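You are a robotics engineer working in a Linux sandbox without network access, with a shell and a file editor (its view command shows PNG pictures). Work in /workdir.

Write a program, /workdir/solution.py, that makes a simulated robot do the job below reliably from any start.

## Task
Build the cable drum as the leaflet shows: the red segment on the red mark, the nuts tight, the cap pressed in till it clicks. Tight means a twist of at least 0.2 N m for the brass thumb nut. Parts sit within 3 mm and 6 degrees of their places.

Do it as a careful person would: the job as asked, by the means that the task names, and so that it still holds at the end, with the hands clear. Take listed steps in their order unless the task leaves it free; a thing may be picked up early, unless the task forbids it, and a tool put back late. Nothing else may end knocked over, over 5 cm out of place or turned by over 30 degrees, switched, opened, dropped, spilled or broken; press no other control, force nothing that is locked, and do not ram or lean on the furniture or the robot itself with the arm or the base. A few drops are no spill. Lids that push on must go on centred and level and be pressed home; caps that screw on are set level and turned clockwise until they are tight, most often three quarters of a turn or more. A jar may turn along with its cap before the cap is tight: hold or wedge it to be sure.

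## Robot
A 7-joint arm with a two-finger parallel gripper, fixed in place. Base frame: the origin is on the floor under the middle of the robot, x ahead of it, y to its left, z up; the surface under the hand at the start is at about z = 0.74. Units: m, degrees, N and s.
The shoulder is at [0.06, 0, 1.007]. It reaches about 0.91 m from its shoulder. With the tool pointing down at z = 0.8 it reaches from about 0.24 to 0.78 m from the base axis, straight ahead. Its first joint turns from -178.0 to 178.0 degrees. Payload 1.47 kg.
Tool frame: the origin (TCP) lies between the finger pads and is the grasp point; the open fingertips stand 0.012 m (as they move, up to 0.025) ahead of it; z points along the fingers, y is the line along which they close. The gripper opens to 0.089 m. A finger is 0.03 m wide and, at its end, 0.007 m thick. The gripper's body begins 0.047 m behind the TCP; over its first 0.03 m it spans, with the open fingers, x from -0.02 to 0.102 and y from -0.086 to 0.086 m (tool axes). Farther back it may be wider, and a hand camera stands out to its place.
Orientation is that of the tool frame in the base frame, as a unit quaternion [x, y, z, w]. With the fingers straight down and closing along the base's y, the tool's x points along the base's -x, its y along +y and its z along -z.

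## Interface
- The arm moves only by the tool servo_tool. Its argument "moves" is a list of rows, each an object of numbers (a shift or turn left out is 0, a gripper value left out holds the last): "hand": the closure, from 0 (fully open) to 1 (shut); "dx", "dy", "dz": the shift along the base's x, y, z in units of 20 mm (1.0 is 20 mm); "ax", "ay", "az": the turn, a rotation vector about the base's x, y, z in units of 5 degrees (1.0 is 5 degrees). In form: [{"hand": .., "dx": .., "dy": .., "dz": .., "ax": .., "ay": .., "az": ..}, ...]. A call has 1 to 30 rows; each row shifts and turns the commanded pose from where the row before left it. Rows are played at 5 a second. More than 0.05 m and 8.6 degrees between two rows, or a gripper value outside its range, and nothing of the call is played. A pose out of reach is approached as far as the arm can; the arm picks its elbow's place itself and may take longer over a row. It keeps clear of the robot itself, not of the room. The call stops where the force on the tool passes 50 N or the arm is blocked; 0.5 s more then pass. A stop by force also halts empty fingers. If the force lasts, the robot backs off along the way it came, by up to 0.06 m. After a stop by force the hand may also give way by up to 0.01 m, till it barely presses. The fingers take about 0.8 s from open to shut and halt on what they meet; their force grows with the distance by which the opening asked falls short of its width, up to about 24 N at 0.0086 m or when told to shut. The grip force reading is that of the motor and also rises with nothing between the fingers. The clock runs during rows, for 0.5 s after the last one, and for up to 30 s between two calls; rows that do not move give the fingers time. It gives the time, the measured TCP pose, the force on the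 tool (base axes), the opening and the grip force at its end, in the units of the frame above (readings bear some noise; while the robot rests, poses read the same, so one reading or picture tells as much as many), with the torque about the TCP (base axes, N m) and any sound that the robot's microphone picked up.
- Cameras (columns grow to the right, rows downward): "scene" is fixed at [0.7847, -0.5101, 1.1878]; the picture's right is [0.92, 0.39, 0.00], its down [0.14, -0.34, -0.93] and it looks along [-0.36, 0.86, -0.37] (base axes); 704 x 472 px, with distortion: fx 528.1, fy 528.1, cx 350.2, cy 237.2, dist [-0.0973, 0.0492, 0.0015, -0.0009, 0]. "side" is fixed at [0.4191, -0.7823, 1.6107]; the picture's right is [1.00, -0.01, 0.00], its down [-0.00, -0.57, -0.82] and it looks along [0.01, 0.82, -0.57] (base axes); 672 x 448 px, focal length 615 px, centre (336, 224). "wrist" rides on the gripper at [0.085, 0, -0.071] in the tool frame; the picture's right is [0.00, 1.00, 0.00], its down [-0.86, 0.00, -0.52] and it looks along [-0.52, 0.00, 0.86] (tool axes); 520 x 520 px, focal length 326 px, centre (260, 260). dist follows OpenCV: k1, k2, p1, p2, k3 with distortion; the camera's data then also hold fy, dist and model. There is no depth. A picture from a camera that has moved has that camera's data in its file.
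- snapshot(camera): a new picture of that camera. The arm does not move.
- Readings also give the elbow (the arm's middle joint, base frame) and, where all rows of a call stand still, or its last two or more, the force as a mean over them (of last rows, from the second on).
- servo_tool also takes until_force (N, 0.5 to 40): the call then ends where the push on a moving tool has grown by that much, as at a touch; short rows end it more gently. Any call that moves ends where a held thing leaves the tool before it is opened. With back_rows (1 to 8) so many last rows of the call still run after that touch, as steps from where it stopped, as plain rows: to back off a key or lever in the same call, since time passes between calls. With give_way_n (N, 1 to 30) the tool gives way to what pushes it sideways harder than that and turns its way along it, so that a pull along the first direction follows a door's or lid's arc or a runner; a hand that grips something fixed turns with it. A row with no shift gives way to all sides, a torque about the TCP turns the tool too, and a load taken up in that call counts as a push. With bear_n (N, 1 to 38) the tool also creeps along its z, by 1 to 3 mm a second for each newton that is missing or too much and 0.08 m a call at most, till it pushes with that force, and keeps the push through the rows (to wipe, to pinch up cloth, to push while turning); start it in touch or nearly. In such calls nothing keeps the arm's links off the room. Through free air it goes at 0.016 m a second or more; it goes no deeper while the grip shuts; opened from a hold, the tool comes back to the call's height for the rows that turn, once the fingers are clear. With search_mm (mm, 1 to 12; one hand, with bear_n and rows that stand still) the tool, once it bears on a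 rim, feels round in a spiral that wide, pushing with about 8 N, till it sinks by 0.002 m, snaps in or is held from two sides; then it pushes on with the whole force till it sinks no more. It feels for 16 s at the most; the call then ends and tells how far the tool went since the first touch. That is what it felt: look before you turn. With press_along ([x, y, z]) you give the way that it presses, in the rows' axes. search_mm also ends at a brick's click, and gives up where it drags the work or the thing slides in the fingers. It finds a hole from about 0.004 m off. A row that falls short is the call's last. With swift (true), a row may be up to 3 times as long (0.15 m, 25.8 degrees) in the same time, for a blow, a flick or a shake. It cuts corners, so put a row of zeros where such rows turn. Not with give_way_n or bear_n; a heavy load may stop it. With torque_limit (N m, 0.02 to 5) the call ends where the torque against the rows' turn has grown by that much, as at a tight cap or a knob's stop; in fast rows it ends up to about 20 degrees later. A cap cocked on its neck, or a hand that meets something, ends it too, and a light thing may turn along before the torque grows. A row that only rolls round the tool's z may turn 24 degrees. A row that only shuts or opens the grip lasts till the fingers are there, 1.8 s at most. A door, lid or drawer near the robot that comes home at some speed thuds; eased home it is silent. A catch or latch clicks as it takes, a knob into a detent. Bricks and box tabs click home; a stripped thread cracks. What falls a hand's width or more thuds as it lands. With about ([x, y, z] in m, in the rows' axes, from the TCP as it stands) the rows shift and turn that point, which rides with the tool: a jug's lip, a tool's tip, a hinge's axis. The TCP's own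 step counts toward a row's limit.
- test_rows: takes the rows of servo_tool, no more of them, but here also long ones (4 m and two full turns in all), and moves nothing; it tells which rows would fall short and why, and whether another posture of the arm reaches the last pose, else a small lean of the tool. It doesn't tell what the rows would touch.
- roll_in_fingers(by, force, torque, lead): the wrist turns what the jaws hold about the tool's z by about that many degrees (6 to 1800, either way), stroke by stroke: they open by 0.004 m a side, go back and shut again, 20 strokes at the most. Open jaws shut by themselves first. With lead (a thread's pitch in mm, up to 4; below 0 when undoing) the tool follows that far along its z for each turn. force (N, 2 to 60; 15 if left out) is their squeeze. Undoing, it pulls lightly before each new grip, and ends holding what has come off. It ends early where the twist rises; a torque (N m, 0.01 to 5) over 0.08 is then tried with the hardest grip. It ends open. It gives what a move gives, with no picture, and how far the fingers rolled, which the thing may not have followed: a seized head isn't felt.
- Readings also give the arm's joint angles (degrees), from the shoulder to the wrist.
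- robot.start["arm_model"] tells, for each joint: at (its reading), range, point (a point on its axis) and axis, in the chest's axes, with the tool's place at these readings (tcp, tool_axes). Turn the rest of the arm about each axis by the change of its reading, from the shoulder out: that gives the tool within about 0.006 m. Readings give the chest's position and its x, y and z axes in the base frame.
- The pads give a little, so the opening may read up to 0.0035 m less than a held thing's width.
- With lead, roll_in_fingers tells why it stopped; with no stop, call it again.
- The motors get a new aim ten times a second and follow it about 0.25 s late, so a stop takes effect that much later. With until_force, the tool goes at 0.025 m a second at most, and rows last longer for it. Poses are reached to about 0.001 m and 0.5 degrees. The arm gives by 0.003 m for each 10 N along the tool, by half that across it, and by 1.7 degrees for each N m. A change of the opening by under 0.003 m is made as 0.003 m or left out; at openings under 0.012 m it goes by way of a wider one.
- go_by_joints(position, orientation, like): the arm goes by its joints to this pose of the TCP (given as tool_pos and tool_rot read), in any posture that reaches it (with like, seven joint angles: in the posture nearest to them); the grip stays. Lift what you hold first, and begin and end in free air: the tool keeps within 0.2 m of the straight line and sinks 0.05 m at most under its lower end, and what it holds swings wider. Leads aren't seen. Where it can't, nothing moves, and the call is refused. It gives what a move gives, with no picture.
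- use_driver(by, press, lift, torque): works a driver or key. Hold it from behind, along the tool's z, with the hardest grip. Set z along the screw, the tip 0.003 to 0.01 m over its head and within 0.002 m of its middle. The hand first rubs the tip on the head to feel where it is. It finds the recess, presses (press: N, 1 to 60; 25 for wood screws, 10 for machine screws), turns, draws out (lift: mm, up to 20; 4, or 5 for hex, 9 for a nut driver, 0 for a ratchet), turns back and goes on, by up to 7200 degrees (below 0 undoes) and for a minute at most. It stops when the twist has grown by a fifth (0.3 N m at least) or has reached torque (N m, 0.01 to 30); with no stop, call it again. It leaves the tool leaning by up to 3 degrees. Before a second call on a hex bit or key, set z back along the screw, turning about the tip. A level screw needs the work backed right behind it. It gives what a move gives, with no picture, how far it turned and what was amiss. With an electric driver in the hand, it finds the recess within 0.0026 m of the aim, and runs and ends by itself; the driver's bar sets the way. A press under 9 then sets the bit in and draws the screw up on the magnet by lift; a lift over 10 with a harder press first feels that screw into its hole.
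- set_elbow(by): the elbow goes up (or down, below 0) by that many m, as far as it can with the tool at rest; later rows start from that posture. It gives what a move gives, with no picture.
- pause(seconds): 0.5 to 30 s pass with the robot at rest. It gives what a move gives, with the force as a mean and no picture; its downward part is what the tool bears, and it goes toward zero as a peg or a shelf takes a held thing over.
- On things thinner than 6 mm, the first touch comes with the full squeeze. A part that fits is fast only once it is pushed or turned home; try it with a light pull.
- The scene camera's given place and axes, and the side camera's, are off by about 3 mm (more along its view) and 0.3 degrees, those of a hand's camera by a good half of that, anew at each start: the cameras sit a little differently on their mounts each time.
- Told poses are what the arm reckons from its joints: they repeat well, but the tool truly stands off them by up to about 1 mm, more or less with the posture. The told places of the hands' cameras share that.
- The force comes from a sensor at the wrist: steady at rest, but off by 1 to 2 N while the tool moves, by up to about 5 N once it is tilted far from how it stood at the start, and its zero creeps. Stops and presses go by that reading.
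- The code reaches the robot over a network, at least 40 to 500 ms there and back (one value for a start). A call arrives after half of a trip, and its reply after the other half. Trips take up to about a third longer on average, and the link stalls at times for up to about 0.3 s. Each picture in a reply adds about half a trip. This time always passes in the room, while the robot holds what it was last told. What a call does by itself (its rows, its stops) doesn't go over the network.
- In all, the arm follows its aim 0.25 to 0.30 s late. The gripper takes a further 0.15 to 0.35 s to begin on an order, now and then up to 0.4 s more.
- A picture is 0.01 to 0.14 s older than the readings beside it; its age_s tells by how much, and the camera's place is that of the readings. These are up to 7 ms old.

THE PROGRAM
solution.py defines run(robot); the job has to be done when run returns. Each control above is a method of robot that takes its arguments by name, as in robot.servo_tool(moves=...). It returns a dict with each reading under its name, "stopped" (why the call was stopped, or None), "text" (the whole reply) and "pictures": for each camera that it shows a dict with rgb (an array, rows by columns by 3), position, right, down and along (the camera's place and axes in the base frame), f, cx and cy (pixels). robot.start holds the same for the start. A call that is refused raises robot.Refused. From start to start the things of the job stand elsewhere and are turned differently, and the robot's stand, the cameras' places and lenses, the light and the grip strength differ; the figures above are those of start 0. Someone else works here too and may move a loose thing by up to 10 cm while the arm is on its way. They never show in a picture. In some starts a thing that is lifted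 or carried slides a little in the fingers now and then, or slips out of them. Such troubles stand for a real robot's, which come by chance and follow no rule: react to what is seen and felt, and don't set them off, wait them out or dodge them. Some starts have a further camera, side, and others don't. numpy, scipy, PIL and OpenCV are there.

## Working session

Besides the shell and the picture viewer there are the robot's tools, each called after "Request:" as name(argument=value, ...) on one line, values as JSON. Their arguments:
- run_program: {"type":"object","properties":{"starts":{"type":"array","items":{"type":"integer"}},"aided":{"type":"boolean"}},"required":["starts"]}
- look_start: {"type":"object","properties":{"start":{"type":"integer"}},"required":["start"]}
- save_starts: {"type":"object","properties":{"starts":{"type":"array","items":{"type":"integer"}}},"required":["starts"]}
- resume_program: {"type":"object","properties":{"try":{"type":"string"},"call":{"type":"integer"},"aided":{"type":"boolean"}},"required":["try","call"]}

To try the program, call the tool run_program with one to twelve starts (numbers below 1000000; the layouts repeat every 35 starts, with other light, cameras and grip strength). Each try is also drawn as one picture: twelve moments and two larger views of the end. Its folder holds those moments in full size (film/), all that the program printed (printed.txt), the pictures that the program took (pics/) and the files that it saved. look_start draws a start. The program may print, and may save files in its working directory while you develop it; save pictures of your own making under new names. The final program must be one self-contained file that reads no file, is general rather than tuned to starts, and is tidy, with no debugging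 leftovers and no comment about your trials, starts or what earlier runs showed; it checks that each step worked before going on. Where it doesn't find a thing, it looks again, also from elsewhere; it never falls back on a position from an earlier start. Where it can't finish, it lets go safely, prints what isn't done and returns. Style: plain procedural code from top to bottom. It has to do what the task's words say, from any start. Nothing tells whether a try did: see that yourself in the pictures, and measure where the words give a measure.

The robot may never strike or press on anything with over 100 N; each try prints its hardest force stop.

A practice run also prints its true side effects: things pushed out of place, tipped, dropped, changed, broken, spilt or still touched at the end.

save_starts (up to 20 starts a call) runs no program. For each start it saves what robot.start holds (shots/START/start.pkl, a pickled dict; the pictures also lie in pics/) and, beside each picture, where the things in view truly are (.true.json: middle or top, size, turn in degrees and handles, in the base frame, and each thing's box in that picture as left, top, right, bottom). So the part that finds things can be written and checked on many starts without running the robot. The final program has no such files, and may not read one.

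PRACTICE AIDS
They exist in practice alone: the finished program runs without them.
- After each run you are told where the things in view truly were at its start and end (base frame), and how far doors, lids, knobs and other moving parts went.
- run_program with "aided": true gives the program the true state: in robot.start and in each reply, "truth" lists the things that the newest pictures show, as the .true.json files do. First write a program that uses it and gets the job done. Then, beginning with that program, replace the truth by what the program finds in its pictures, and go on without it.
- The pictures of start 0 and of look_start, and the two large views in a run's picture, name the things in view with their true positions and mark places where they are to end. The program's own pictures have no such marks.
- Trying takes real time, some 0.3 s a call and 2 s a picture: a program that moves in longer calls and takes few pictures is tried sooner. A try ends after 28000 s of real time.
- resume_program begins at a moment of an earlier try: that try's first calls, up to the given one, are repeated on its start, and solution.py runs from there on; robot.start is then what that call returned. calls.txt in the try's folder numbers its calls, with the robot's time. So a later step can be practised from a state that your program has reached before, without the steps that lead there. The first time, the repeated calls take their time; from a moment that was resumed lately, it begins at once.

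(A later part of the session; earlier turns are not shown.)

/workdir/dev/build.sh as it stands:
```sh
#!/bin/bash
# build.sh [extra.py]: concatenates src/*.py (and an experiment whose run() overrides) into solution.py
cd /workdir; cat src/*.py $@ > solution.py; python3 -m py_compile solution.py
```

Request:
run_program(starts=[216510,428142,112778,629258,817747,73079,648324,69418,710985,237254,570366,781391])

```text
start 216510: the program ran to its end; ended at 989 s after 469 calls; force stops 0; side effects: none; picture: runs/031_start216510/film.png
truly, at the start (base frame, m): red rim segment middle [0.355, 0.433, 0.765], turned -43.0 degrees; white rim segment middle [0.28, 0.48, 0.765], turned -136.0 degrees; white rim segment middle [0.411, 0.489, 0.765], turned -47.0 degrees; white rim segment middle [0.269, 0.628, 0.763], turned 100.0 degrees; white rim segment middle [0.298, 0.376, 0.765], turned -44.0 degrees; white rim segment middle [0.188, 0.488, 0.765], turned -136.0 degrees; top drum cheek middle [0.687, 0.136, 0.771], turned -45.0 degrees; spacer sleeve middle [0.182, 0.409, 0.766], turned 127.0 degrees; spacer sleeve middle [0.244, 0.364, 0.766], turned 123.0 degrees; spacer sleeve middle [0.325, 0.551, 0.766], turned -119.0 degrees; anchor pin middle [0.646, -0.019, 0.776], turned -45.0 degrees; brass thumb nut middle [0.375, 0.24, 0.761], turned -72.0 degrees; brass thumb nut middle [0.472, 0.161, 0.761], turned 71.0 degrees; brass thumb nut middle [0.532, 0.066, 0.761], turned 120.0 degrees; shaft cap middle [0.592, 0.033, 0.763], turned -45.0 degrees; drum hub middle [0.507, 0.316, 0.798], turned -45.0 degrees
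truly, at the end (base frame, m): red rim segment middle [0.452, 0.261, 0.799], turned -45.0 degrees; white rim segment middle [0.487, 0.391, 0.799], turned -165.0 degrees; white rim segment middle [0.562, 0.372, 0.799], turned 135.0 degrees; white rim segment middle [0.432, 0.336, 0.799], turned -105.0 degrees; white rim segment middle [0.527, 0.241, 0.799], turned 15.0 degrees; white rim segment middle [0.583, 0.296, 0.799], turned 75.0 degrees; top drum cheek middle [0.507, 0.316, 0.822], turned -45.0 degrees; spacer sleeve middle [0.455, 0.302, 0.8], turned -7.0 degrees; spacer sleeve middle [0.545, 0.277, 0.8], turned 153.0 degrees; spacer sleeve middle [0.521, 0.368, 0.8], turned -29.0 degrees; anchor pin middle [0.448, 0.258, 0.811], turned -45.0 degrees; brass thumb nut middle [0.521, 0.368, 0.824], turned -81.0 degrees; brass thumb nut middle [0.455, 0.302, 0.824], turned 63.0 degrees; brass thumb nut middle [0.545, 0.278, 0.824], turned 111.0 degrees; shaft cap middle [0.507, 0.316, 0.844], turned -44.0 degrees; drum hub middle [0.507, 0.316, 0.798], turned -45.0 degrees
The nut is tight at 0.28 N m.
The nut is tight at 0.30 N m.
The nut is tight at 0.28 N m.
The drum is built.

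start 428142: the program ran to its end; ended at 1396 s after 572 calls; force stops 0; side effects: none; picture: runs/031_start428142/film.png
truly, at the start (base frame, m): red rim segment middle [0.39, 0.326, 0.765], turned -43.0 degrees; white rim segment middle [0.3, 0.417, 0.765], turned -48.0 degrees; white rim segment middle [0.447, 0.383, 0.765], turned -47.0 degrees; white rim segment middle [0.151, 0.381, 0.758], turned 46.0 degrees; white rim segment middle [0.333, 0.27, 0.765], turned -44.0 degrees; white rim segment middle [0.246, 0.24, 0.752], turned 130.0 degrees; top drum cheek middle [0.723, 0.03, 0.771], turned -45.0 degrees; spacer sleeve middle [0.193, 0.302, 0.748], turned -50.0 degrees; spacer sleeve middle [0.219, 0.346, 0.766], turned 147.0 degrees; spacer sleeve middle [0.448, 0.11, 0.766], turned -45.0 degrees; anchor pin middle [0.708, -0.137, 0.774], turned 16.0 degrees; brass thumb nut middle [0.491, 0.066, 0.761], turned -45.0 degrees; brass thumb nut middle [0.533, 0.024, 0.761], turned -45.0 degrees; brass thumb nut middle [0.594, -0.024, 0.761], turned 109.0 degrees; shaft cap middle [0.627, -0.073, 0.763], turned -45.0 degrees; drum hub middle [0.542, 0.21, 0.798], turned -45.0 degrees
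truly, at the end (base frame, m): red rim segment middle [0.487, 0.155, 0.799], turned -45.0 degrees; white rim segment middle [0.598, 0.265, 0.799], turned 135.0 degrees; white rim segment middle [0.522, 0.285, 0.799], turned -165.0 degrees; white rim segment middle [0.563, 0.134, 0.799], turned 15.0 degrees; white rim segment middle [0.618, 0.19, 0.799], turned 75.0 degrees; white rim segment middle [0.467, 0.231, 0.799], turned -105.0 degrees; top drum cheek middle [0.542, 0.21, 0.822], turned -46.0 degrees; spacer sleeve middle [0.49, 0.196, 0.8], turned -127.0 degrees; spacer sleeve middle [0.581, 0.172, 0.8], turned -70.0 degrees; spacer sleeve middle [0.557, 0.262, 0.8], turned 0.0 degrees; anchor pin middle [0.483, 0.152, 0.811], turned 17.0 degrees; brass thumb nut middle [0.557, 0.262, 0.824], turned -53.0 degrees; brass thumb nut middle [0.581, 0.172, 0.824], turned -53.0 degrees; brass thumb nut middle [0.49, 0.196, 0.824], turned 76.0 degrees; shaft cap middle [0.542, 0.21, 0.844], turned -45.0 degrees; drum hub middle [0.542, 0.21, 0.798], turned -45.0 degrees
The spacer sleeve slipped out of the fingers and is searched for.
The brass thumb nut slipped out of the fingers and is searched for.
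The brass thumb nut slipped out of the fingers and is searched for.
The nut is tight at 0.26 N m.
The nut is tight at 0.24 N m.
The brass thumb nut slipped out of the fingers and is searched for.
The nut is tight at 0.24 N m.
The drum is built.

start 112778: the program ran to its end; ended at 1622 s after 722 calls; force stops 0; side effects: none; picture: runs/031_start112778/film.png
truly, at the start (base frame, m): red rim segment middle [0.355, 0.503, 0.765], turned -43.0 degrees; white rim segment middle [0.264, 0.593, 0.765], turned -48.0 degrees; white rim segment middle [0.411, 0.56, 0.765], turned -47.0 degrees; white rim segment middle [0.336, 0.651, 0.765], turned -4.0 degrees; white rim segment middle [0.298, 0.447, 0.765], turned -44.0 degrees; white rim segment middle [0.135, 0.597, 0.755], turned -150.0 degrees; top drum cheek middle [0.687, 0.206, 0.771], turned -45.0 degrees; spacer sleeve middle [0.26, 0.533, 0.766], turned 67.0 degrees; spacer sleeve middle [0.374, 0.264, 0.748], turned 133.0 degrees; spacer sleeve middle [0.3, 0.375, 0.766], turned 43.0 degrees; anchor pin middle [0.646, 0.052, 0.776], turned -45.0 degrees; brass thumb nut middle [0.472, 0.242, 0.761], turned -36.0 degrees; brass thumb nut middle [0.477, 0.185, 0.761], turned -153.0 degrees; brass thumb nut middle [0.545, 0.126, 0.761], turned 36.0 degrees; shaft cap middle [0.592, 0.104, 0.763], turned -45.0 degrees; drum parts board middle [0.486, 0.365, 0.76], turned -45.0 degrees
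truly, at the end (base frame, m): red rim segment middle [0.452, 0.331, 0.799], turned -45.0 degrees; white rim segment middle [0.527, 0.311, 0.799], turned 15.0 degrees; white rim segment middle [0.563, 0.442, 0.799], turned 134.0 degrees; white rim segment middle [0.583, 0.366, 0.799], turned 75.0 degrees; white rim segment middle [0.487, 0.462, 0.799], turned -165.0 degrees; white rim segment middle [0.431, 0.407, 0.799], turned -105.0 degrees; top drum cheek middle [0.508, 0.387, 0.822], turned -45.0 degrees; spacer sleeve middle [0.521, 0.439, 0.8], turned 113.0 degrees; spacer sleeve middle [0.455, 0.372, 0.8], turned -59.0 degrees; spacer sleeve middle [0.545, 0.349, 0.8], turned -138.0 degrees; anchor pin middle [0.448, 0.328, 0.811], turned -45.0 degrees; brass thumb nut middle [0.545, 0.348, 0.824], turned -43.0 degrees; brass thumb nut middle [0.455, 0.373, 0.824], turned -131.0 degrees; brass thumb nut middle [0.521, 0.439, 0.824], turned 24.0 degrees; shaft cap middle [0.483, 0.349, 0.826], turned -136.0 degrees
The white rim segment slipped out of the fingers and is searched for.
The nut is tight at 0.31 N m.
The nut is tight at 0.25 N m.
The nut is tight at 0.26 N m.
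The shaft cap slipped out of the fingers and is searched for.
Not done: still to be built in: shaft cap.

start 629258: the program ran to its end; ended at 1172 s after 533 calls; force stops 0; side effects: none; picture: runs/031_start629258/film.png
truly, at the start (base frame, m): red rim segment middle [0.249, 0.468, 0.765], turned -43.0 degrees; white rim segment middle [0.148, 0.581, 0.765], turned 150.0 degrees; white rim segment middle [0.305, 0.524, 0.765], turned -47.0 degrees; white rim segment middle [0.193, 0.651, 0.765], turned 159.0 degrees; white rim segment middle [0.183, 0.422, 0.765], turned -113.0 degrees; white rim segment middle [0.038, 0.516, 0.765], turned -100.0 degrees; top drum cheek middle [0.581, 0.171, 0.771], turned -45.0 degrees; spacer sleeve middle [0.224, 0.25, 0.748], turned -42.0 degrees; spacer sleeve middle [0.184, 0.304, 0.748], turned 134.0 degrees; spacer sleeve middle [0.355, 0.151, 0.752], turned 89.0 degrees; anchor pin middle [0.531, 0.031, 0.776], turned 137.0 degrees; brass thumb nut middle [0.349, 0.208, 0.761], turned -45.0 degrees; brass thumb nut middle [0.392, 0.165, 0.761], turned -45.0 degrees; brass thumb nut middle [0.411, 0.125, 0.761], turned 56.0 degrees; shaft cap middle [0.486, 0.068, 0.763], turned -45.0 degrees; drum hub middle [0.401, 0.351, 0.798], turned -45.0 degrees
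truly, at the end (base frame, m): red rim segment middle [0.346, 0.296, 0.799], turned -45.0 degrees; white rim segment middle [0.477, 0.331, 0.799], turned 75.0 degrees; white rim segment middle [0.326, 0.372, 0.799], turned -105.0 degrees; white rim segment middle [0.421, 0.276, 0.799], turned 15.0 degrees; white rim segment middle [0.457, 0.407, 0.799], turned 135.0 degrees; white rim segment middle [0.381, 0.427, 0.799], turned -165.0 degrees; top drum cheek middle [0.401, 0.352, 0.822], turned -46.0 degrees; spacer sleeve middle [0.349, 0.337, 0.8], turned 37.0 degrees; spacer sleeve middle [0.439, 0.313, 0.8], turned -52.0 degrees; spacer sleeve middle [0.416, 0.404, 0.8], turned 119.0 degrees; anchor pin middle [0.342, 0.293, 0.811], turned -144.0 degrees; brass thumb nut middle [0.415, 0.404, 0.824], turned -53.0 degrees; brass thumb nut middle [0.439, 0.313, 0.824], turned -53.0 degrees; brass thumb nut middle [0.349, 0.338, 0.824], turned 47.0 degrees; shaft cap middle [0.401, 0.351, 0.844], turned -19.0 degrees; drum hub middle [0.401, 0.351, 0.798], turned -45.0 degrees
The nut is tight at 0.26 N m.
The nut is tight at 0.24 N m.
The nut is tight at 0.26 N m.
The drum is built.

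start 817747: the program ran to its end; ended at 1095 s after 529 calls; force stops 0; side effects: none; picture: runs/031_start817747/film.png
truly, at the start (base frame, m): red rim segment middle [0.39, 0.539, 0.765], turned -43.0 degrees; white rim segment middle [0.172, 0.56, 0.765], turned 149.0 degrees; white rim segment middle [0.447, 0.595, 0.765], turned -47.0 degrees; white rim segment middle [0.392, 0.726, 0.765], turned 56.0 degrees; white rim segment middle [0.334, 0.482, 0.765], turned -44.0 degrees; white rim segment middle [0.243, 0.572, 0.765], turned -46.0 degrees; top drum cheek middle [0.723, 0.242, 0.771], turned -45.0 degrees; spacer sleeve middle [0.303, 0.646, 0.766], turned -97.0 degrees; spacer sleeve middle [0.191, 0.644, 0.748], turned 45.0 degrees; spacer sleeve middle [0.448, 0.322, 0.766], turned -45.0 degrees; anchor pin middle [0.682, 0.088, 0.776], turned -45.0 degrees; brass thumb nut middle [0.491, 0.278, 0.761], turned -45.0 degrees; brass thumb nut middle [0.386, 0.323, 0.752], turned 134.0 degrees; brass thumb nut middle [0.562, 0.193, 0.761], turned 46.0 degrees; shaft cap middle [0.627, 0.139, 0.763], turned -45.0 degrees; drum parts board middle [0.521, 0.401, 0.76], turned -45.0 degrees
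truly, at the end (base frame, m): red rim segment middle [0.487, 0.367, 0.799], turned -45.0 degrees; white rim segment middle [0.562, 0.346, 0.799], turned 15.0 degrees; white rim segment middle [0.598, 0.477, 0.799], turned 135.0 degrees; white rim segment middle [0.467, 0.443, 0.799], turned -105.0 degrees; white rim segment middle [0.618, 0.401, 0.799], turned 75.0 degrees; white rim segment middle [0.523, 0.498, 0.799], turned -166.0 degrees; top drum cheek middle [0.542, 0.422, 0.822], turned -46.0 degrees; spacer sleeve middle [0.581, 0.384, 0.8], turned -127.0 degrees; spacer sleeve middle [0.49, 0.409, 0.8], turned 165.0 degrees; spacer sleeve middle [0.557, 0.474, 0.8], turned 30.0 degrees; anchor pin middle [0.484, 0.364, 0.811], turned -45.0 degrees; brass thumb nut middle [0.58, 0.384, 0.824], turned -52.0 degrees; brass thumb nut middle [0.557, 0.474, 0.824], turned -166.0 degrees; brass thumb nut middle [0.49, 0.408, 0.824], turned 37.0 degrees; shaft cap middle [0.542, 0.422, 0.844], turned -15.0 degrees; drum hub middle [0.542, 0.422, 0.798], turned -45.0 degrees
The nut is tight at 0.30 N m.
The nut is tight at 0.26 N m.
The nut is tight at 0.32 N m.
The drum is built.

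start 73079: the program ran to its end; ended at 1155 s after 539 calls; force stops 0; side effects: none; picture: runs/031_start73079/film.png
truly, at the start (base frame, m): red rim segment middle [0.355, 0.433, 0.765], turned -43.0 degrees; white rim segment middle [0.288, 0.548, 0.765], turned 103.0 degrees; white rim segment middle [0.392, 0.493, 0.765], turned -26.0 degrees; white rim segment middle [0.336, 0.629, 0.765], turned -57.0 degrees; white rim segment middle [0.298, 0.376, 0.765], turned -44.0 degrees; white rim segment middle [0.194, 0.446, 0.765], turned -47.0 degrees; top drum cheek middle [0.687, 0.136, 0.771], turned -45.0 degrees; spacer sleeve middle [0.165, 0.54, 0.748], turned 48.0 degrees; spacer sleeve middle [0.434, 0.143, 0.752], turned -48.0 degrees; spacer sleeve middle [0.383, 0.172, 0.748], turned -44.0 degrees; anchor pin middle [0.646, -0.019, 0.776], turned -45.0 degrees; brass thumb nut middle [0.257, 0.34, 0.761], turned -46.0 degrees; brass thumb nut middle [0.318, 0.255, 0.752], turned -107.0 degrees; brass thumb nut middle [0.511, 0.063, 0.751], turned -76.0 degrees; shaft cap middle [0.592, 0.033, 0.763], turned -45.0 degrees
truly, at the end (base frame, m): red rim segment middle [0.452, 0.26, 0.799], turned -45.0 degrees; white rim segment middle [0.563, 0.371, 0.799], turned 135.0 degrees; white rim segment middle [0.432, 0.336, 0.799], turned -105.0 degrees; white rim segment middle [0.528, 0.24, 0.799], turned 15.0 degrees; white rim segment middle [0.583, 0.295, 0.799], turned 75.0 degrees; white rim segment middle [0.487, 0.391, 0.799], turned -165.0 degrees; top drum cheek middle [0.508, 0.315, 0.822], turned -45.0 degrees; spacer sleeve middle [0.546, 0.277, 0.8], turned 16.0 degrees; spacer sleeve middle [0.522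, 0.368, 0.8], turned -32.0 degrees; spacer sleeve middle [0.455, 0.302, 0.8], turned 97.0 degrees; anchor pin middle [0.449, 0.257, 0.811], turned -45.0 degrees; brass thumb nut middle [0.455, 0.302, 0.824], turned -53.0 degrees; brass thumb nut middle [0.545, 0.277, 0.824], turned -78.0 degrees; brass thumb nut middle [0.521, 0.368, 0.824], turned -72.0 degrees; shaft cap middle [0.507, 0.316, 0.844], turned -15.0 degrees; drum hub middle [0.507, 0.316, 0.798], turned -45.0 degrees
The nut is tight at 0.25 N m.
The nut is tight at 0.29 N m.
The nut is tight at 0.24 N m.
The drum is built.

start 648324: the program ran to its end; ended at 1492 s after 705 calls; force stops 0; side effects: none; picture: runs/031_start648324/film.png
truly, at the start (base frame, m): red rim segment middle [0.425, 0.432, 0.765], turned -43.0 degrees; white rim segment middle [0.308, 0.561, 0.765], turned -57.0 degrees; white rim segment middle [0.482, 0.489, 0.765], turned -47.0 degrees; white rim segment middle [0.374, 0.666, 0.762], turned -88.0 degrees; white rim segment middle [0.369, 0.376, 0.765], turned -44.0 degrees; white rim segment middle [0.192, 0.425, 0.755], turned -19.0 degrees; top drum cheek middle [0.758, 0.136, 0.771], turned -45.0 degrees; spacer sleeve middle [0.336, 0.463, 0.766], turned 79.0 degrees; spacer sleeve middle [0.461, 0.573, 0.766], turned -170.0 degrees; spacer sleeve middle [0.381, 0.268, 0.752], turned 52.0 degrees; anchor pin middle [0.717, -0.019, 0.776], turned -45.0 degrees; brass thumb nut middle [0.5, 0.144, 0.751], turned -80.0 degrees; brass thumb nut middle [0.569, 0.13, 0.761], turned -45.0 degrees; brass thumb nut middle [0.623, 0.084, 0.761], turned -134.0 degrees; shaft cap middle [0.663, 0.033, 0.763], turned -45.0 degrees; drum hub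 middle [0.578, 0.316, 0.798], turned -45.0 degrees
truly, at the end (base frame, m): red rim segment middle [0.523, 0.261, 0.799], turned -45.0 degrees; white rim segment middle [0.654, 0.295, 0.799], turned 75.0 degrees; white rim segment middle [0.598, 0.24, 0.799], turned 15.0 degrees; white rim segment middle [0.558, 0.392, 0.799], turned -165.0 degrees; white rim segment middle [0.634, 0.371, 0.799], turned 135.0 degrees; white rim segment middle [0.503, 0.336, 0.799], turned -105.0 degrees; top drum cheek middle [0.578, 0.316, 0.822], turned -45.0 degrees; spacer sleeve middle [0.592, 0.369, 0.8], turned 123.0 degrees; spacer sleeve middle [0.616, 0.278, 0.8], turned 160.0 degrees; spacer sleeve middle [0.526, 0.302, 0.8], turned 66.0 degrees; anchor pin middle [0.52, 0.257, 0.811], turned -37.0 degrees; brass thumb nut middle [0.592, 0.368, 0.824], turned -145.0 degrees; brass thumb nut middle [0.526, 0.302, 0.824], turned -38.0 degrees; brass thumb nut middle [0.616, 0.278, 0.824], turned -145.0 degrees; shaft cap middle [0.578, 0.316, 0.844], turned 70.0 degrees; drum hub middle [0.578, 0.316, 0.798], turned -45.0 degrees
The nut is tight at 0.27 N m.
The nut is tight at 0.30 N m.
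The brass thumb nut slipped out of the fingers and is searched for.
The nut is tight at 0.25 N m.
The anchor pin slipped out of the fingers and is searched for.
The shaft cap slipped out of the fingers and is searched for.
The shaft cap did not go in and was put down again.
The shaft cap did not go in and was put down again.
The drum is built.

start 69418: the program ran to its end; ended at 1016 s after 484 calls; force stops 0; side effects: none; picture: runs/031_start69418/film.png
truly, at the start (base frame, m): red rim segment middle [0.461, 0.468, 0.765], turned -43.0 degrees; white rim segment middle [0.362, 0.598, 0.765], turned -33.0 degrees; white rim segment middle [0.518, 0.524, 0.765], turned -47.0 degrees; white rim segment middle [0.481, 0.647, 0.763], turned -133.0 degrees; white rim segment middle [0.404, 0.411, 0.765], turned -44.0 degrees; white rim segment middle [0.264, 0.557, 0.763], turned -29.0 degrees; top drum cheek middle [0.793, 0.171, 0.771], turned -45.0 degrees; spacer sleeve middle [0.243, 0.466, 0.748], turned -51.0 degrees; spacer sleeve middle [0.357, 0.341, 0.748], turned -45.0 degrees; spacer sleeve middle [0.468, 0.518, 0.766], turned 62.0 degrees; anchor pin middle [0.752, 0.017, 0.776], turned -45.0 degrees; brass thumb nut middle [0.561, 0.208, 0.761], turned -45.0 degrees; brass thumb nut middle [0.593, 0.171, 0.761], turned 80.0 degrees; brass thumb nut middle [0.646, 0.123, 0.761], turned -45.0 degrees; shaft cap middle [0.698, 0.068, 0.763], turned -45.0 degrees
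truly, at the end (base frame, m): red rim segment middle [0.558, 0.295, 0.799], turned -45.0 degrees; white rim segment middle [0.689, 0.33, 0.799], turned 75.0 degrees; white rim segment middle [0.669, 0.406, 0.799], turned 135.0 degrees; white rim segment middle [0.537, 0.371, 0.799], turned -106.0 degrees; white rim segment middle [0.593, 0.427, 0.799], turned -165.0 degrees; white rim segment middle [0.633, 0.275, 0.799], turned 15.0 degrees; top drum cheek middle [0.613, 0.351, 0.822], turned -45.0 degrees; spacer sleeve middle [0.652, 0.313, 0.8], turned -86.0 degrees; spacer sleeve middle [0.561, 0.337, 0.8], turned -13.0 degrees; spacer sleeve middle [0.627, 0.403, 0.8], turned 166.0 degrees; anchor pin middle [0.555, 0.292, 0.811], turned -15.0 degrees; brass thumb nut middle [0.561, 0.337, 0.824], turned -9.0 degrees; brass thumb nut middle [0.651, 0.313, 0.824], turned 70.0 degrees; brass thumb nut middle [0.627, 0.403, 0.824], turned -40.0 degrees; shaft cap middle [0.613, 0.351, 0.844], turned -44.0 degrees; drum hub middle [0.613, 0.351, 0.798], turned -45.0 degrees
The nut is tight at 0.28 N m.
The nut is tight at 0.24 N m.
The nut is tight at 0.33 N m.
The drum is built.

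start 710985: the program ran to its end; ended at 1237 s after 567 calls; force stops 0; side effects: none; picture: runs/031_start710985/film.png
truly, at the start (base frame, m): red rim segment middle [0.249, 0.468, 0.765], turned -43.0 degrees; white rim segment middle [0.064, 0.536, 0.765], turned -129.0 degrees; white rim segment middle [0.305, 0.524, 0.765], turned -47.0 degrees; white rim segment middle [0.232, 0.663, 0.765], turned -87.0 degrees; white rim segment middle [0.192, 0.411, 0.765], turned -44.0 degrees; white rim segment middle [0.069, 0.409, 0.755], turned -53.0 degrees; top drum cheek middle [0.581, 0.171, 0.771], turned -45.0 degrees; spacer sleeve middle [0.115, 0.471, 0.766], turned -130.0 degrees; spacer sleeve middle [0.17, 0.362, 0.766], turned -122.0 degrees; spacer sleeve middle [0.306, 0.251, 0.766], turned -45.0 degrees; anchor pin middle [0.645, -0.049, 0.749], turned 50.0 degrees; brass thumb nut middle [0.349, 0.208, 0.761], turned -45.0 degrees; brass thumb nut middle [0.4, 0.149, 0.761], turned 83.0 degrees; brass thumb nut middle [0.434, 0.123, 0.761], turned -45.0 degrees; shaft cap middle [0.486, 0.069, 0.763], turned -45.0 degrees; drum hub middle [0.401, 0.351, 0.798], turned -45.0 degrees
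truly, at the end (base frame, m): red rim segment middle [0.346, 0.296, 0.799], turned -45.0 degrees; white rim segment middle [0.457, 0.407, 0.799], turned 135.0 degrees; white rim segment middle [0.421, 0.276, 0.799], turned 15.0 degrees; white rim segment middle [0.477, 0.331, 0.799], turned 75.0 degrees; white rim segment middle [0.381, 0.427, 0.799], turned -165.0 degrees; white rim segment middle [0.326, 0.372, 0.799], turned -105.0 degrees; top drum cheek middle [0.401, 0.352, 0.822], turned -45.0 degrees; spacer sleeve middle [0.416, 0.404, 0.8], turned -87.0 degrees; spacer sleeve middle [0.349, 0.338, 0.8], turned 179.0 degrees; spacer sleeve middle [0.439, 0.314, 0.8], turned -120.0 degrees; anchor pin middle [0.343, 0.293, 0.811], turned 70.0 degrees; brass thumb nut middle [0.439, 0.313, 0.824], turned -71.0 degrees; brass thumb nut middle [0.349, 0.338, 0.824], turned 110.0 degrees; brass thumb nut middle [0.415, 0.404, 0.824], turned -54.0 degrees; shaft cap middle [0.401, 0.352, 0.844], turned -30.0 degrees; drum hub middle [0.401, 0.352, 0.798], turned -45.0 degrees
The nut is tight at 0.26 N m.
The nut is tight at 0.27 N m.
The nut is tight at 0.26 N m.
The drum is built.

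start 237254: the program ran to its end; ended at 1159 s after 498 calls; force stops 0; side effects: none; picture: runs/031_start237254/film.png
truly, at the start (base frame, m): red rim segment middle [0.355, 0.503, 0.765], turned -43.0 degrees; white rim segment middle [0.203, 0.471, 0.765], turned 58.0 degrees; white rim segment middle [0.411, 0.56, 0.765], turned -47.0 degrees; white rim segment middle [0.294, 0.692, 0.765], turned -1.0 degrees; white rim segment middle [0.298, 0.447, 0.765], turned -44.0 degrees; white rim segment middle [0.12, 0.51, 0.752], turned 135.0 degrees; top drum cheek middle [0.687, 0.206, 0.771], turned -45.0 degrees; spacer sleeve middle [0.221, 0.407, 0.748], turned -45.0 degrees; spacer sleeve middle [0.376, 0.323, 0.766], turned -45.0 degrees; spacer sleeve middle [0.384, 0.282, 0.766], turned 51.0 degrees; anchor pin middle [0.646, 0.052, 0.776], turned -45.0 degrees; brass thumb nut middle [0.455, 0.243, 0.761], turned -45.0 degrees; brass thumb nut middle [0.498, 0.201, 0.761], turned -45.0 degrees; brass thumb nut middle [0.537, 0.138, 0.761], turned 89.0 degrees; shaft cap middle [0.592, 0.104, 0.763], turned -45.0 degrees
truly, at the end (base frame, m): red rim segment middle [0.452, 0.331, 0.799], turned -45.0 degrees; white rim segment middle [0.527, 0.311, 0.799], turned 15.0 degrees; white rim segment middle [0.563, 0.442, 0.799], turned 135.0 degrees; white rim segment middle [0.583, 0.366, 0.799], turned 75.0 degrees; white rim segment middle [0.487, 0.462, 0.799], turned -165.0 degrees; white rim segment middle [0.432, 0.407, 0.799], turned -105.0 degrees; top drum cheek middle [0.507, 0.386, 0.822], turned -45.0 degrees; spacer sleeve middle [0.455, 0.373, 0.8], turned 15.0 degrees; spacer sleeve middle [0.522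, 0.439, 0.8], turned 60.0 degrees; spacer sleeve middle [0.545, 0.348, 0.8], turned 51.0 degrees; anchor pin middle [0.449, 0.328, 0.811], turned -45.0 degrees; brass thumb nut middle [0.545, 0.348, 0.824], turned -55.0 degrees; brass thumb nut middle [0.521, 0.439, 0.824], turned -43.0 degrees; brass thumb nut middle [0.455, 0.373, 0.824], turned 66.0 degrees; shaft cap middle [0.507, 0.387, 0.844], turned -47.0 degrees; drum hub middle [0.507, 0.387, 0.798], turned -45.0 degrees
The nut is tight at 0.25 N m.
The nut is tight at 0.25 N m.
The nut is tight at 0.28 N m.
The drum is built.

start 570366: the program ran to its end; ended at 1145 s after 597 calls; force stops 0; side effects: none; picture: runs/031_start570366/film.png
truly, at the start (base frame, m): red rim segment middle [0.39, 0.468, 0.765], turned -43.0 degrees; white rim segment middle [0.3, 0.558, 0.765], turned -48.0 degrees; white rim segment middle [0.447, 0.524, 0.765], turned -47.0 degrees; white rim segment middle [0.362, 0.66, 0.765], turned 47.0 degrees; white rim segment middle [0.333, 0.411, 0.765], turned -44.0 degrees; white rim segment middle [0.213, 0.532, 0.765], turned 109.0 degrees; top drum cheek middle [0.723, 0.171, 0.771], turned -45.0 degrees; spacer sleeve middle [0.254, 0.428, 0.766], turned -91.0 degrees; spacer sleeve middle [0.334, 0.313, 0.752], turned 14.0 degrees; spacer sleeve middle [0.296, 0.367, 0.766], turned -170.0 degrees; anchor pin middle [0.682, 0.017, 0.776], turned -45.0 degrees; brass thumb nut middle [0.485, 0.195, 0.761], turned -100.0 degrees; brass thumb nut middle [0.533, 0.165, 0.761], turned -45.0 degrees; brass thumb nut middle [0.409, 0.3, 0.761], turned 61.0 degrees; shaft cap middle [0.631, 0.062, 0.763], turned 131.0 degrees; drum hub middle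 [0.542, 0.351, 0.798], turned -45.0 degrees
truly, at the end (base frame, m): red rim segment middle [0.487, 0.297, 0.799], turned -45.0 degrees; white rim segment middle [0.467, 0.372, 0.799], turned -105.0 degrees; white rim segment middle [0.598, 0.407, 0.799], turned 135.0 degrees; white rim segment middle [0.618, 0.331, 0.799], turned 75.0 degrees; white rim segment middle [0.522, 0.427, 0.799], turned -165.0 degrees; white rim segment middle [0.563, 0.276, 0.799], turned 15.0 degrees; top drum cheek middle [0.543, 0.352, 0.822], turned -45.0 degrees; spacer sleeve middle [0.557, 0.404, 0.8], turned 0.0 degrees; spacer sleeve middle [0.491, 0.338, 0.8], turned 12.0 degrees; spacer sleeve middle [0.581, 0.313, 0.8], turned 175.0 degrees; anchor pin middle [0.484, 0.293, 0.811], turned -30.0 degrees; brass thumb nut middle [0.557, 0.404, 0.824], turned -109.0 degrees; brass thumb nut middle [0.49, 0.338, 0.824], turned -54.0 degrees; brass thumb nut middle [0.581, 0.314, 0.824], turned 65.0 degrees; shaft cap middle [0.543, 0.352, 0.844], turned 146.0 degrees; drum hub middle [0.543, 0.352, 0.798], turned -45.0 degrees
The nut is tight at 0.25 N m.
The nut is tight at 0.24 N m.
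The nut is tight at 0.26 N m.
The drum is built.

start 781391: the program ran to its end; ended at 1087 s after 521 calls; force stops 0; side effects: none; picture: runs/031_start781391/film.png
truly, at the start (base frame, m): red rim segment middle [0.38, 0.548, 0.765], turned -154.0 degrees; white rim segment middle [0.316, 0.633, 0.765], turned 142.0 degrees; white rim segment middle [0.447, 0.595, 0.765], turned -47.0 degrees; white rim segment middle [0.338, 0.761, 0.765], turned 152.0 degrees; white rim segment middle [0.333, 0.482, 0.765], turned -44.0 degrees; white rim segment middle [0.192, 0.627, 0.763], turned 138.0 degrees; top drum cheek middle [0.723, 0.242, 0.771], turned -45.0 degrees; spacer sleeve middle [0.236, 0.505, 0.766], turned 134.0 degrees; spacer sleeve middle [0.411, 0.359, 0.766], turned -45.0 degrees; spacer sleeve middle [0.303, 0.457, 0.766], turned 121.0 degrees; anchor pin middle [0.682, 0.088, 0.776], turned -45.0 degrees; brass thumb nut middle [0.453, 0.254, 0.752], turned 135.0 degrees; brass thumb nut middle [0.515, 0.222, 0.761], turned -120.0 degrees; brass thumb nut middle [0.576, 0.194, 0.761], turned -45.0 degrees; shaft cap middle [0.627, 0.139, 0.763], turned -45.0 degrees
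truly, at the end (base frame, m): red rim segment middle [0.487, 0.367, 0.799], turned -45.0 degrees; white rim segment middle [0.522, 0.498, 0.799], turned -165.0 degrees; white rim segment middle [0.598, 0.477, 0.799], turned 135.0 degrees; white rim segment middle [0.467, 0.443, 0.799], turned -105.0 degrees; white rim segment middle [0.618, 0.402, 0.799], turned 75.0 degrees; white rim segment middle [0.563, 0.346, 0.799], turned 15.0 degrees; top drum cheek middle [0.543, 0.422, 0.822], turned -45.0 degrees; spacer sleeve middle [0.581, 0.383, 0.8], turned 74.0 degrees; spacer sleeve middle [0.557, 0.474, 0.8], turned -15.0 degrees; spacer sleeve middle [0.49, 0.408, 0.8], turned 121.0 degrees; anchor pin middle [0.484, 0.363, 0.811], turned -15.0 degrees; brass thumb nut middle [0.556, 0.474, 0.824], turned -165.0 degrees; brass thumb nut middle [0.58, 0.384, 0.824], turned -129.0 degrees; brass thumb nut middle [0.49, 0.408, 0.824], turned -9.0 degrees; shaft cap middle [0.542, 0.422, 0.844], turned -45.0 degrees; drum hub middle [0.542, 0.422, 0.798], turned -45.0 degrees
The nut is tight at 0.25 N m.
The nut is tight at 0.26 N m.
The nut is tight at 0.26 N m.
The drum is built.
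```

```bash
cd /workdir; ls runs/031_start112778 ; ls runs/031_start112778/pics | tail -3; ls runs/031_start112778/pics | wc -l; cat dev/m.py; cat dev/resume.py dev/x_resume.py; tail -n 230 runs/031_start112778/calls.txt | awk '{printf "%s:%s:%s ", $1,int($2),substr($4,1,2)}'
```

```text
calls.txt
film
film.png
pics
printed.txt
solution.py
770_wrist.png
772_wrist.json
772_wrist.png
406
#!/usr/bin/env python3
import sys,cv2,numpy as np,os
# m.py out cols scale files...
out,cols,scale=sys.argv[1],int(sys.argv[2]),float(sys.argv[3]); fs=sys.argv[4:]
ims=[]
for f in fs:
    im=cv2.imread(f); im=cv2.resize(im,None,fx=scale,fy=scale,interpolation=cv2.INTER_CUBIC if scale>1 else cv2.INTER_AREA)
    cv2.putText(im,os.path.basename(f)[:-4],(3,14),0,0.5,(0,255,255),1); ims.append(im)
H=max(i.shape[0] for i in ims);W=max(i.shape[1] for i in ims)
rows=(len(ims)+cols-1)//cols
M=np.zeros((rows*H,cols*W,3),np.uint8)
for k,i in enumerate(ims): M[k//cols*H:k//cols*H+i.shape[0],k%cols*W:k%cols*W+i.shape[1]]=i
cv2.imwrite(out,M)
#!/usr/bin/env python3
# resume.py RUN n [body.py]: builds solution.py that goes on from saved view n of RUN (prints the call to resume from); body.py defines body(job)
exec(open('/workdir/dev/lib.py').read())
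import base64,zlib
run,n=sys.argv[1],int(sys.argv[2]); state=saved(run)[n-1][1]
calls=[l.split()[0] for l in open(f'/workdir/runs/{run}/calls.txt') if 'snapshot' in l]
calls=calls[-len(saved(run)):]
blob=base64.b64encode(zlib.compress(pickle.dumps(state))).decode()
body=open(sys.argv[3]).read() if len(sys.argv)>3 else 'def body(job):\n    empty_hand(job)\n    build(job)\n'
open('/workdir/dev/x_resume.py','w').write(f'''
{body}
def run(robot):
    import base64,zlib
    LOG["file"]=open("log.txt","w")
    job=pickle.loads(zlib.decompress(base64.b64decode("{blob}"))); job["robot"]=robot
    body(job)
''')
os.system('/workdir/dev/build.sh dev/x_resume.py'); print('resume',run,'call',calls[n-1])

def body(job):
    job["amiss"]=[]; job["reading"]=job["robot"].start
    part=job["held"]; seat=job["kit"]@pose(STUDS[0]+Z*(CHEEK_TOP+0.008))
    job["grip"]=inverse(tool_pose(job))@seat
    print("tight",tighten(job,seat)); let_go(job,0.0254); print(is_seated(job,part,seat)); part["pose"],part["built"]=seat,True
    seat=anchor_seat(job,job["kit"]@SEATS[-2][1])
    print(do_step(job,"pin",seat)); press_down(job,seat[:3,3]+Z*0.0075); print(job["amiss"])

def run(robot):
    import base64,zlib
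    LOG["file"]=open("log.txt","w")
    job=pickle.loads(zlib.decompress(base64.b64decode("eJy1WHtYE1cWTyQhGNBqRT4XxKauIlJIk5AA8ZGL4Gda4wNbi6XyMMDgBEImTiYgPlpsqyt2bK2MFfHVp9ZH2SJqq0tzcRepULAIYguCBRFEUcRqbX0AO48Q9VtB5Pv2/jGZuec39/7O75x7555kCrZMcOexbTXlSzrp8VSKuXGxoJjVmIjgFOlhsqaaM6RxCRiOSFOtRsKgx3F9BkW6xeFIAmayELg1gaCyKVLIIilSZErkINmUjreWCufHU/+gXqN8dXyd01oKFZHCRCLDjDCvDEkKobLWc1Ynkj+Nmjdv3uweurEXHY+g4rPCx3yy6bkVQQfyAM/eFlcXNrt7dwKKNpNCo8GUYqFQZ3QoMxvq6phLN2QdhY7KCpeZk97PmNSyH3wT4UTMKqoCmbsm+oz5tQBW+2XtnNpeAxqLgqd34QXQGOXZ5JTzMzuulRSa9ThhoWIoX0YRQYrBlEj7mIAiSApFCsyYBXnCpAKdgJs00/VWtFr9eStwvbMyzWl3K/AFdVnTZhfbjh22LSlZ1ASyN65g+mFPUgyLU6/Xbedtr9T8aZj/3XXX80DsdUwjulqlea10dfMM3SFb5NpuWpIbYF6zC5Y26apDjCe3XnHirQYjQa0nhQRuQCyUjk8KLFYcodZbaafQ8aQwHTUQtCMTBuNK7t/Q9tSQ5j5dqX3h1Iniigt9uhLhe/NrxY4rA3IFfWk96q/jowGogHS2JOiNepxOIHQEOSRe/mgKrXpCCoXz+dQ6GsD5jL7cv7fVHZ1+XmQl3JvUvtVypcPhbeXSt1dubWsG5zzYfrhO3MHier39Ln/nnoUHa0E27Hy5s6ZMczf1vXHVL5drer0lo8KwwGf2FgyMdFpyzelZbR0gqOlCWCNVCR2kj/+rdcfeRvD+801MPwg3nmVxvaQP/uB5Ms+jEThfH7J92oMjmgWTX3Q5vr/KEaLYQ0Gjnj1EAySdzpGGARxph9JTF7U5d4ouglUcaWgn7VB69O7G11dfrQHPcaRtdtIOpWvca3f/35Su5dIDfMWlh0PptIW6S1c3NoAaLj0AyaWHQ+mj6PLgdSn1YBOXHrZ7XHo4lP46tSL8mZTWgtvlTKt4yJ10wpHEpyxmMbeYoRu3mB38mzrTBZqOC4DiFjPo5hazQ/Qt9+aO9Zj9S+9its3nFrND9OZd48SDFp10StCbn0I8MBo+YCaqnrr3z9XDhOCf+45U3mrwhLjz7Du8kZfAmbw1UjBCCGOFFbcZXOmHmOok8INqkSUyv/UEeDfy7m5DgyfY9ln0x23AD4R5Jv/O4MrO+v+uzGkbIPEsmjivl7TZYHoK6ZkXl7HqLJdM/kvlkmMLq74za/UvIpDRUn/kr9MtwJ2snaK8vVWz7VoVtyX6fDozou6epibxdM/9r46Czup3ttJ4+MWZ7T7z6+7Z4qpnsrhfPh1KKDQDVfsx0iYr8RTSaREjuplJDmXd8v8NEwPNgeaA+VdHgqTzFxpmpVwE3hmrSh6kiuGOD7tuMbidTj1Y6TU/eCMmO3pz9SkguxThxW8fCVN7rOcOXPMDr0xNYXHlKz2on+KeRelH16W1f9LT0T2sMl8dvq/a49Jgy6nYOiKWGgL+OB+VfcXSCNo3HxTOGNmgKY0NY8O+/Kf8iJFfBsAvKqUr12woB7FjQoAvNQS+6mwyjvoyALTE3rjJ4FpadD//PXoQ6fE0wv9Onuzd5XYZ7Jy65ccTw6fAJSNeMEsVrbDs+dwC6Y16cL569jfM8yXXg5dHbp4KW8aFnH/gdhl6DQX8nQsqwe0lc6F11zmbb9mwPQzRwhvF/Jw/w2DaGa3r0DGDyWdnixFB0gZ7Gijq7E71Kev7YLPxt6MbqPi+TwMd+tJVg//UfDA40m2uxp/3bbrYJ2nD9JbV7+T+2idpz67w6MF/agZJ+sw0j3nOUb/1STpPvHbmYZ+6Pkmf1G0oGIzSCClAESP9gSFIYSpmNRH9HoCntD636DRzhCiUdey/YgZhBXvVZ8k0sAzdFCso1MN1Zdcba9vMsLz4pGcHjav/5j/LtogmQK8F1KFh6yLBHCfvbvPGNDhO8pLinNuLIFdLyhtp3GTrzbdzNy4a2AHYOZGuUTKYUzzpjNOUE9kzsCjBaEhIoT+VWeTwBH0qguvjMFMcgWHGfj3qqX+LKPw8Ch61ffvRDrQdBqLCuQ/ea4SnZiQc/aP+CPC5PX3fXZphQWCyy1s98ZAXlJL3Y/FswGtV5wz/8Q3AQ3eeqnk+Dka9Gx51h34v490zP+xC20FRqjLzu9BDcEAeOaUY+te9r6zB5tQV9Fd4HOvS7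L3WT+GhK9l/2N9rYPsKKTIi+iQj0j/T73VjY14iWsGsUPzU8fJW0CTfR/Azj9pM73QXnOddApVVZqYfuok4XNXl+6Fdy6o0ebvHd4gjGkE9zymy3OOMJuety5a8Cyds40mO6XjzxA/yv708MKaCdAxLZKo8NJipJpKUD6sJ1P0JtYRAFqLUsOUE/cLJcAFv4TYb+4iQYmYoiZHeQo124xtveIezRlJkNSUx+UeXxKRgKW4w96vMtyWJZAPtiSVamTxs2KuwTvLFhvyZ6ZC3wfLZgQpv+OK5Q3PQA6/AvFds3fd6bsCJgrKJoyuWgOFruj9q9PIqvJ0bVfrarHS4afKk++LiJXCi2Leolsbxiq6Pfv3cJwOMIY7oEw2mpew/AiILgZnN9JKZRwoIZDlBvbmPz+MRUyRBikCpUsysnTi6Jp4iWSyTqlRBSn+JTKoMVqqY35AgdXAMB8ExgoWoFYH+kgCZNDBEyf7KZAr7rzxGnI4bLERcEoYnICw4iBlExdoVzDj4MitjYODBjEkWwl5jxJgZMdGEpzBPCpVKvBTXW8y9Ayno2cTJmMFESPSmpUaE4aqUSeX+EpVcSrMJYuZRBTMdASopTSdYLlX7S9RyKU0JMcZj6SwZhYqlIw8OpN+hbUq1OoYb1iLRG41YukQvIay4SaKPx6yEhEARCeP5JItkhQRLoodQ0+ToKRQhLOUEFLEQElo5A2HATHavaBU4NZgZZLJgeS9Ov5ylvVjOmGT2S4w/w4vDPt7R2xtDb398gtKGvrcykGmkS2+8mMTXgqbTojisSqIFF2JVYNX1j7Wg/eyWMX7b5IgdSYeNQ17PCtaV7O3Uwl+zicLkt+9p4ZL4uVU39z3QwgjuBiFdH4kf91YzO2ugFjRyCaaFpduYlouQzlw4WRzMb1877vsF17Tg8IombZ77Sm1vRiKkyB5bSgtyxx50kftcIV0fCS/tm3IOWw2Rbo/GmB03dKYba9KGvroniWnaUM8k+80ckjMVuZfbMQvustS0oZElLAYhhWz0OVcq7e6CEml+saLsTS34HenaUHfsD4ScPOAs4FhFZnJiFC3LtDs5/PFs4ETxDLrYPjY8QJtp10ILOr3dmwurF9MbzsOsYLAswU47qle6hxoyZt7DQfo1/w8OQaxW6X8BF8ukig=="))); job["robot"]=robot
    body(job)
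493:1062:se 494:1064:se 495:1067:se 496:1067:sn 497:1071:se 498:1071:sn 499:1083:se 500:1089:se 501:1090:se 502:1091:sn 503:1093:se 504:1093:sn 505:1096:se 506:1096:sn 507:1098:se 508:1098:sn 509:1101:se 510:1101:sn 511:1104:se 512:1106:go 513:1109:se 514:1109:sn 515:1111:se 516:1111:sn 517:1114:se 518:1114:sn 519:1116:se 520:1116:sn 521:1119:se 522:1119:sn 523:1124:se 524:1124:sn 525:1132:se 526:1135:se 527:1138:go 528:1141:se 529:1141:sn 530:1144:se 531:1144:sn 532:1147:se 533:1147:sn 534:1153:se 535:1153:sn 536:1155:se 537:1155:sn 538:1158:se 539:1158:sn 540:1160:se 541:1160:sn 542:1165:se 543:1165:sn 544:1168:se 545:1168:sn 546:1170:se 547:1170:sn 548:1174:se 549:1174:sn 550:1205:se 551:1210:se 552:1210:sn 553:1213:se 554:1216:go 555:1219:se 556:1219:sn 557:1233:se 558:1239:se 559:1239:sn 560:1242:se 561:1242:sn 562:1244:se 563:1244:sn 564:1247:se 565:1247:sn 566:1251:se 567:1251:sn 568:1254:se 569:1254:sn 570:1256:se 571:1257:sn 572:1259:se 573:1259:sn 574:1262:se 575:1262:sn 576:1267:se 577:1267:sn 578:1270:se 579:1270:sn 580:1279:se 581:1281:se 582:1281:sn 583:1284:se 584:1284:sn 585:1286:se 586:1286:sn 587:1289:se 588:1289:sn 589:1291:se 590:1291:sn 591:1294:se 592:1294:sn 593:1296:se 594:1296:sn 595:1300:se 596:1300:sn 597:1303:se 598:1303:sn 599:1306:se 600:1306:sn 601:1310:se 602:1310:sn 603:1338:se 604:1344:se 605:1344:sn 606:1346:se 607:1349:go 608:1352:se 609:1352:sn 610:1363:se 611:1367:se 612:1367:sn 613:1370:se 614:1370:sn 615:1373:se 616:1373:sn 617:1375:se 618:1375:sn 619:1378:se 620:1378:sn 621:1380:se 622:1380:sn 623:1383:se 624:1383:sn 625:1386:se 626:1386:sn 627:1388:se 628:1388:sn 629:1391:se 630:1391:sn 631:1393:se 632:1394:sn 633:1402:se 634:1404:se 635:1404:sn 636:1407:se 637:1407:sn 638:1410:se 639:1410:sn 640:1413:se 641:1413:sn 642:1415:se 643:1416:sn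 644:1418:se 645:1418:sn 646:1421:se 647:1421:sn 648:1424:se 649:1424:sn 650:1427:se 651:1427:sn 652:1430:se 653:1430:sn 654:1432:se 655:1432:sn 656:1463:se 657:1469:se 658:1475:se 659:1478:se 660:1478:sn 661:1482:se 662:1482:sn 663:1494:se 664:1500:se 665:1502:se 666:1502:sn 667:1504:se 668:1504:sn 669:1507:se 670:1507:sn 671:1510:se 672:1510:sn 673:1512:se 674:1512:sn 675:1515:se 676:1515:sn 677:1521:se 678:1521:sn 679:1523:se 680:1526:go 681:1529:se 682:1529:sn 683:1531:se 684:1532:sn 685:1534:se 686:1534:sn 687:1536:se 688:1536:sn 689:1547:se 690:1549:se 691:1549:sn 692:1552:se 693:1552:sn 694:1555:se 695:1555:sn 696:1558:se 697:1558:sn 698:1560:se 699:1563:go 700:1566:se 701:1566:sn 702:1568:se 703:1568:sn 704:1571:se 705:1571:sn 706:1574:se 707:1574:sn 708:1577:se 709:1577:sn 710:1580:se 711:1580:sn 712:1583:se 713:1583:sn 714:1614:se 715:1615:se 716:1616:se 717:1617:se 718:1617:se 719:1618:se 720:1619:se 721:1620:se 722:1622:se 
```

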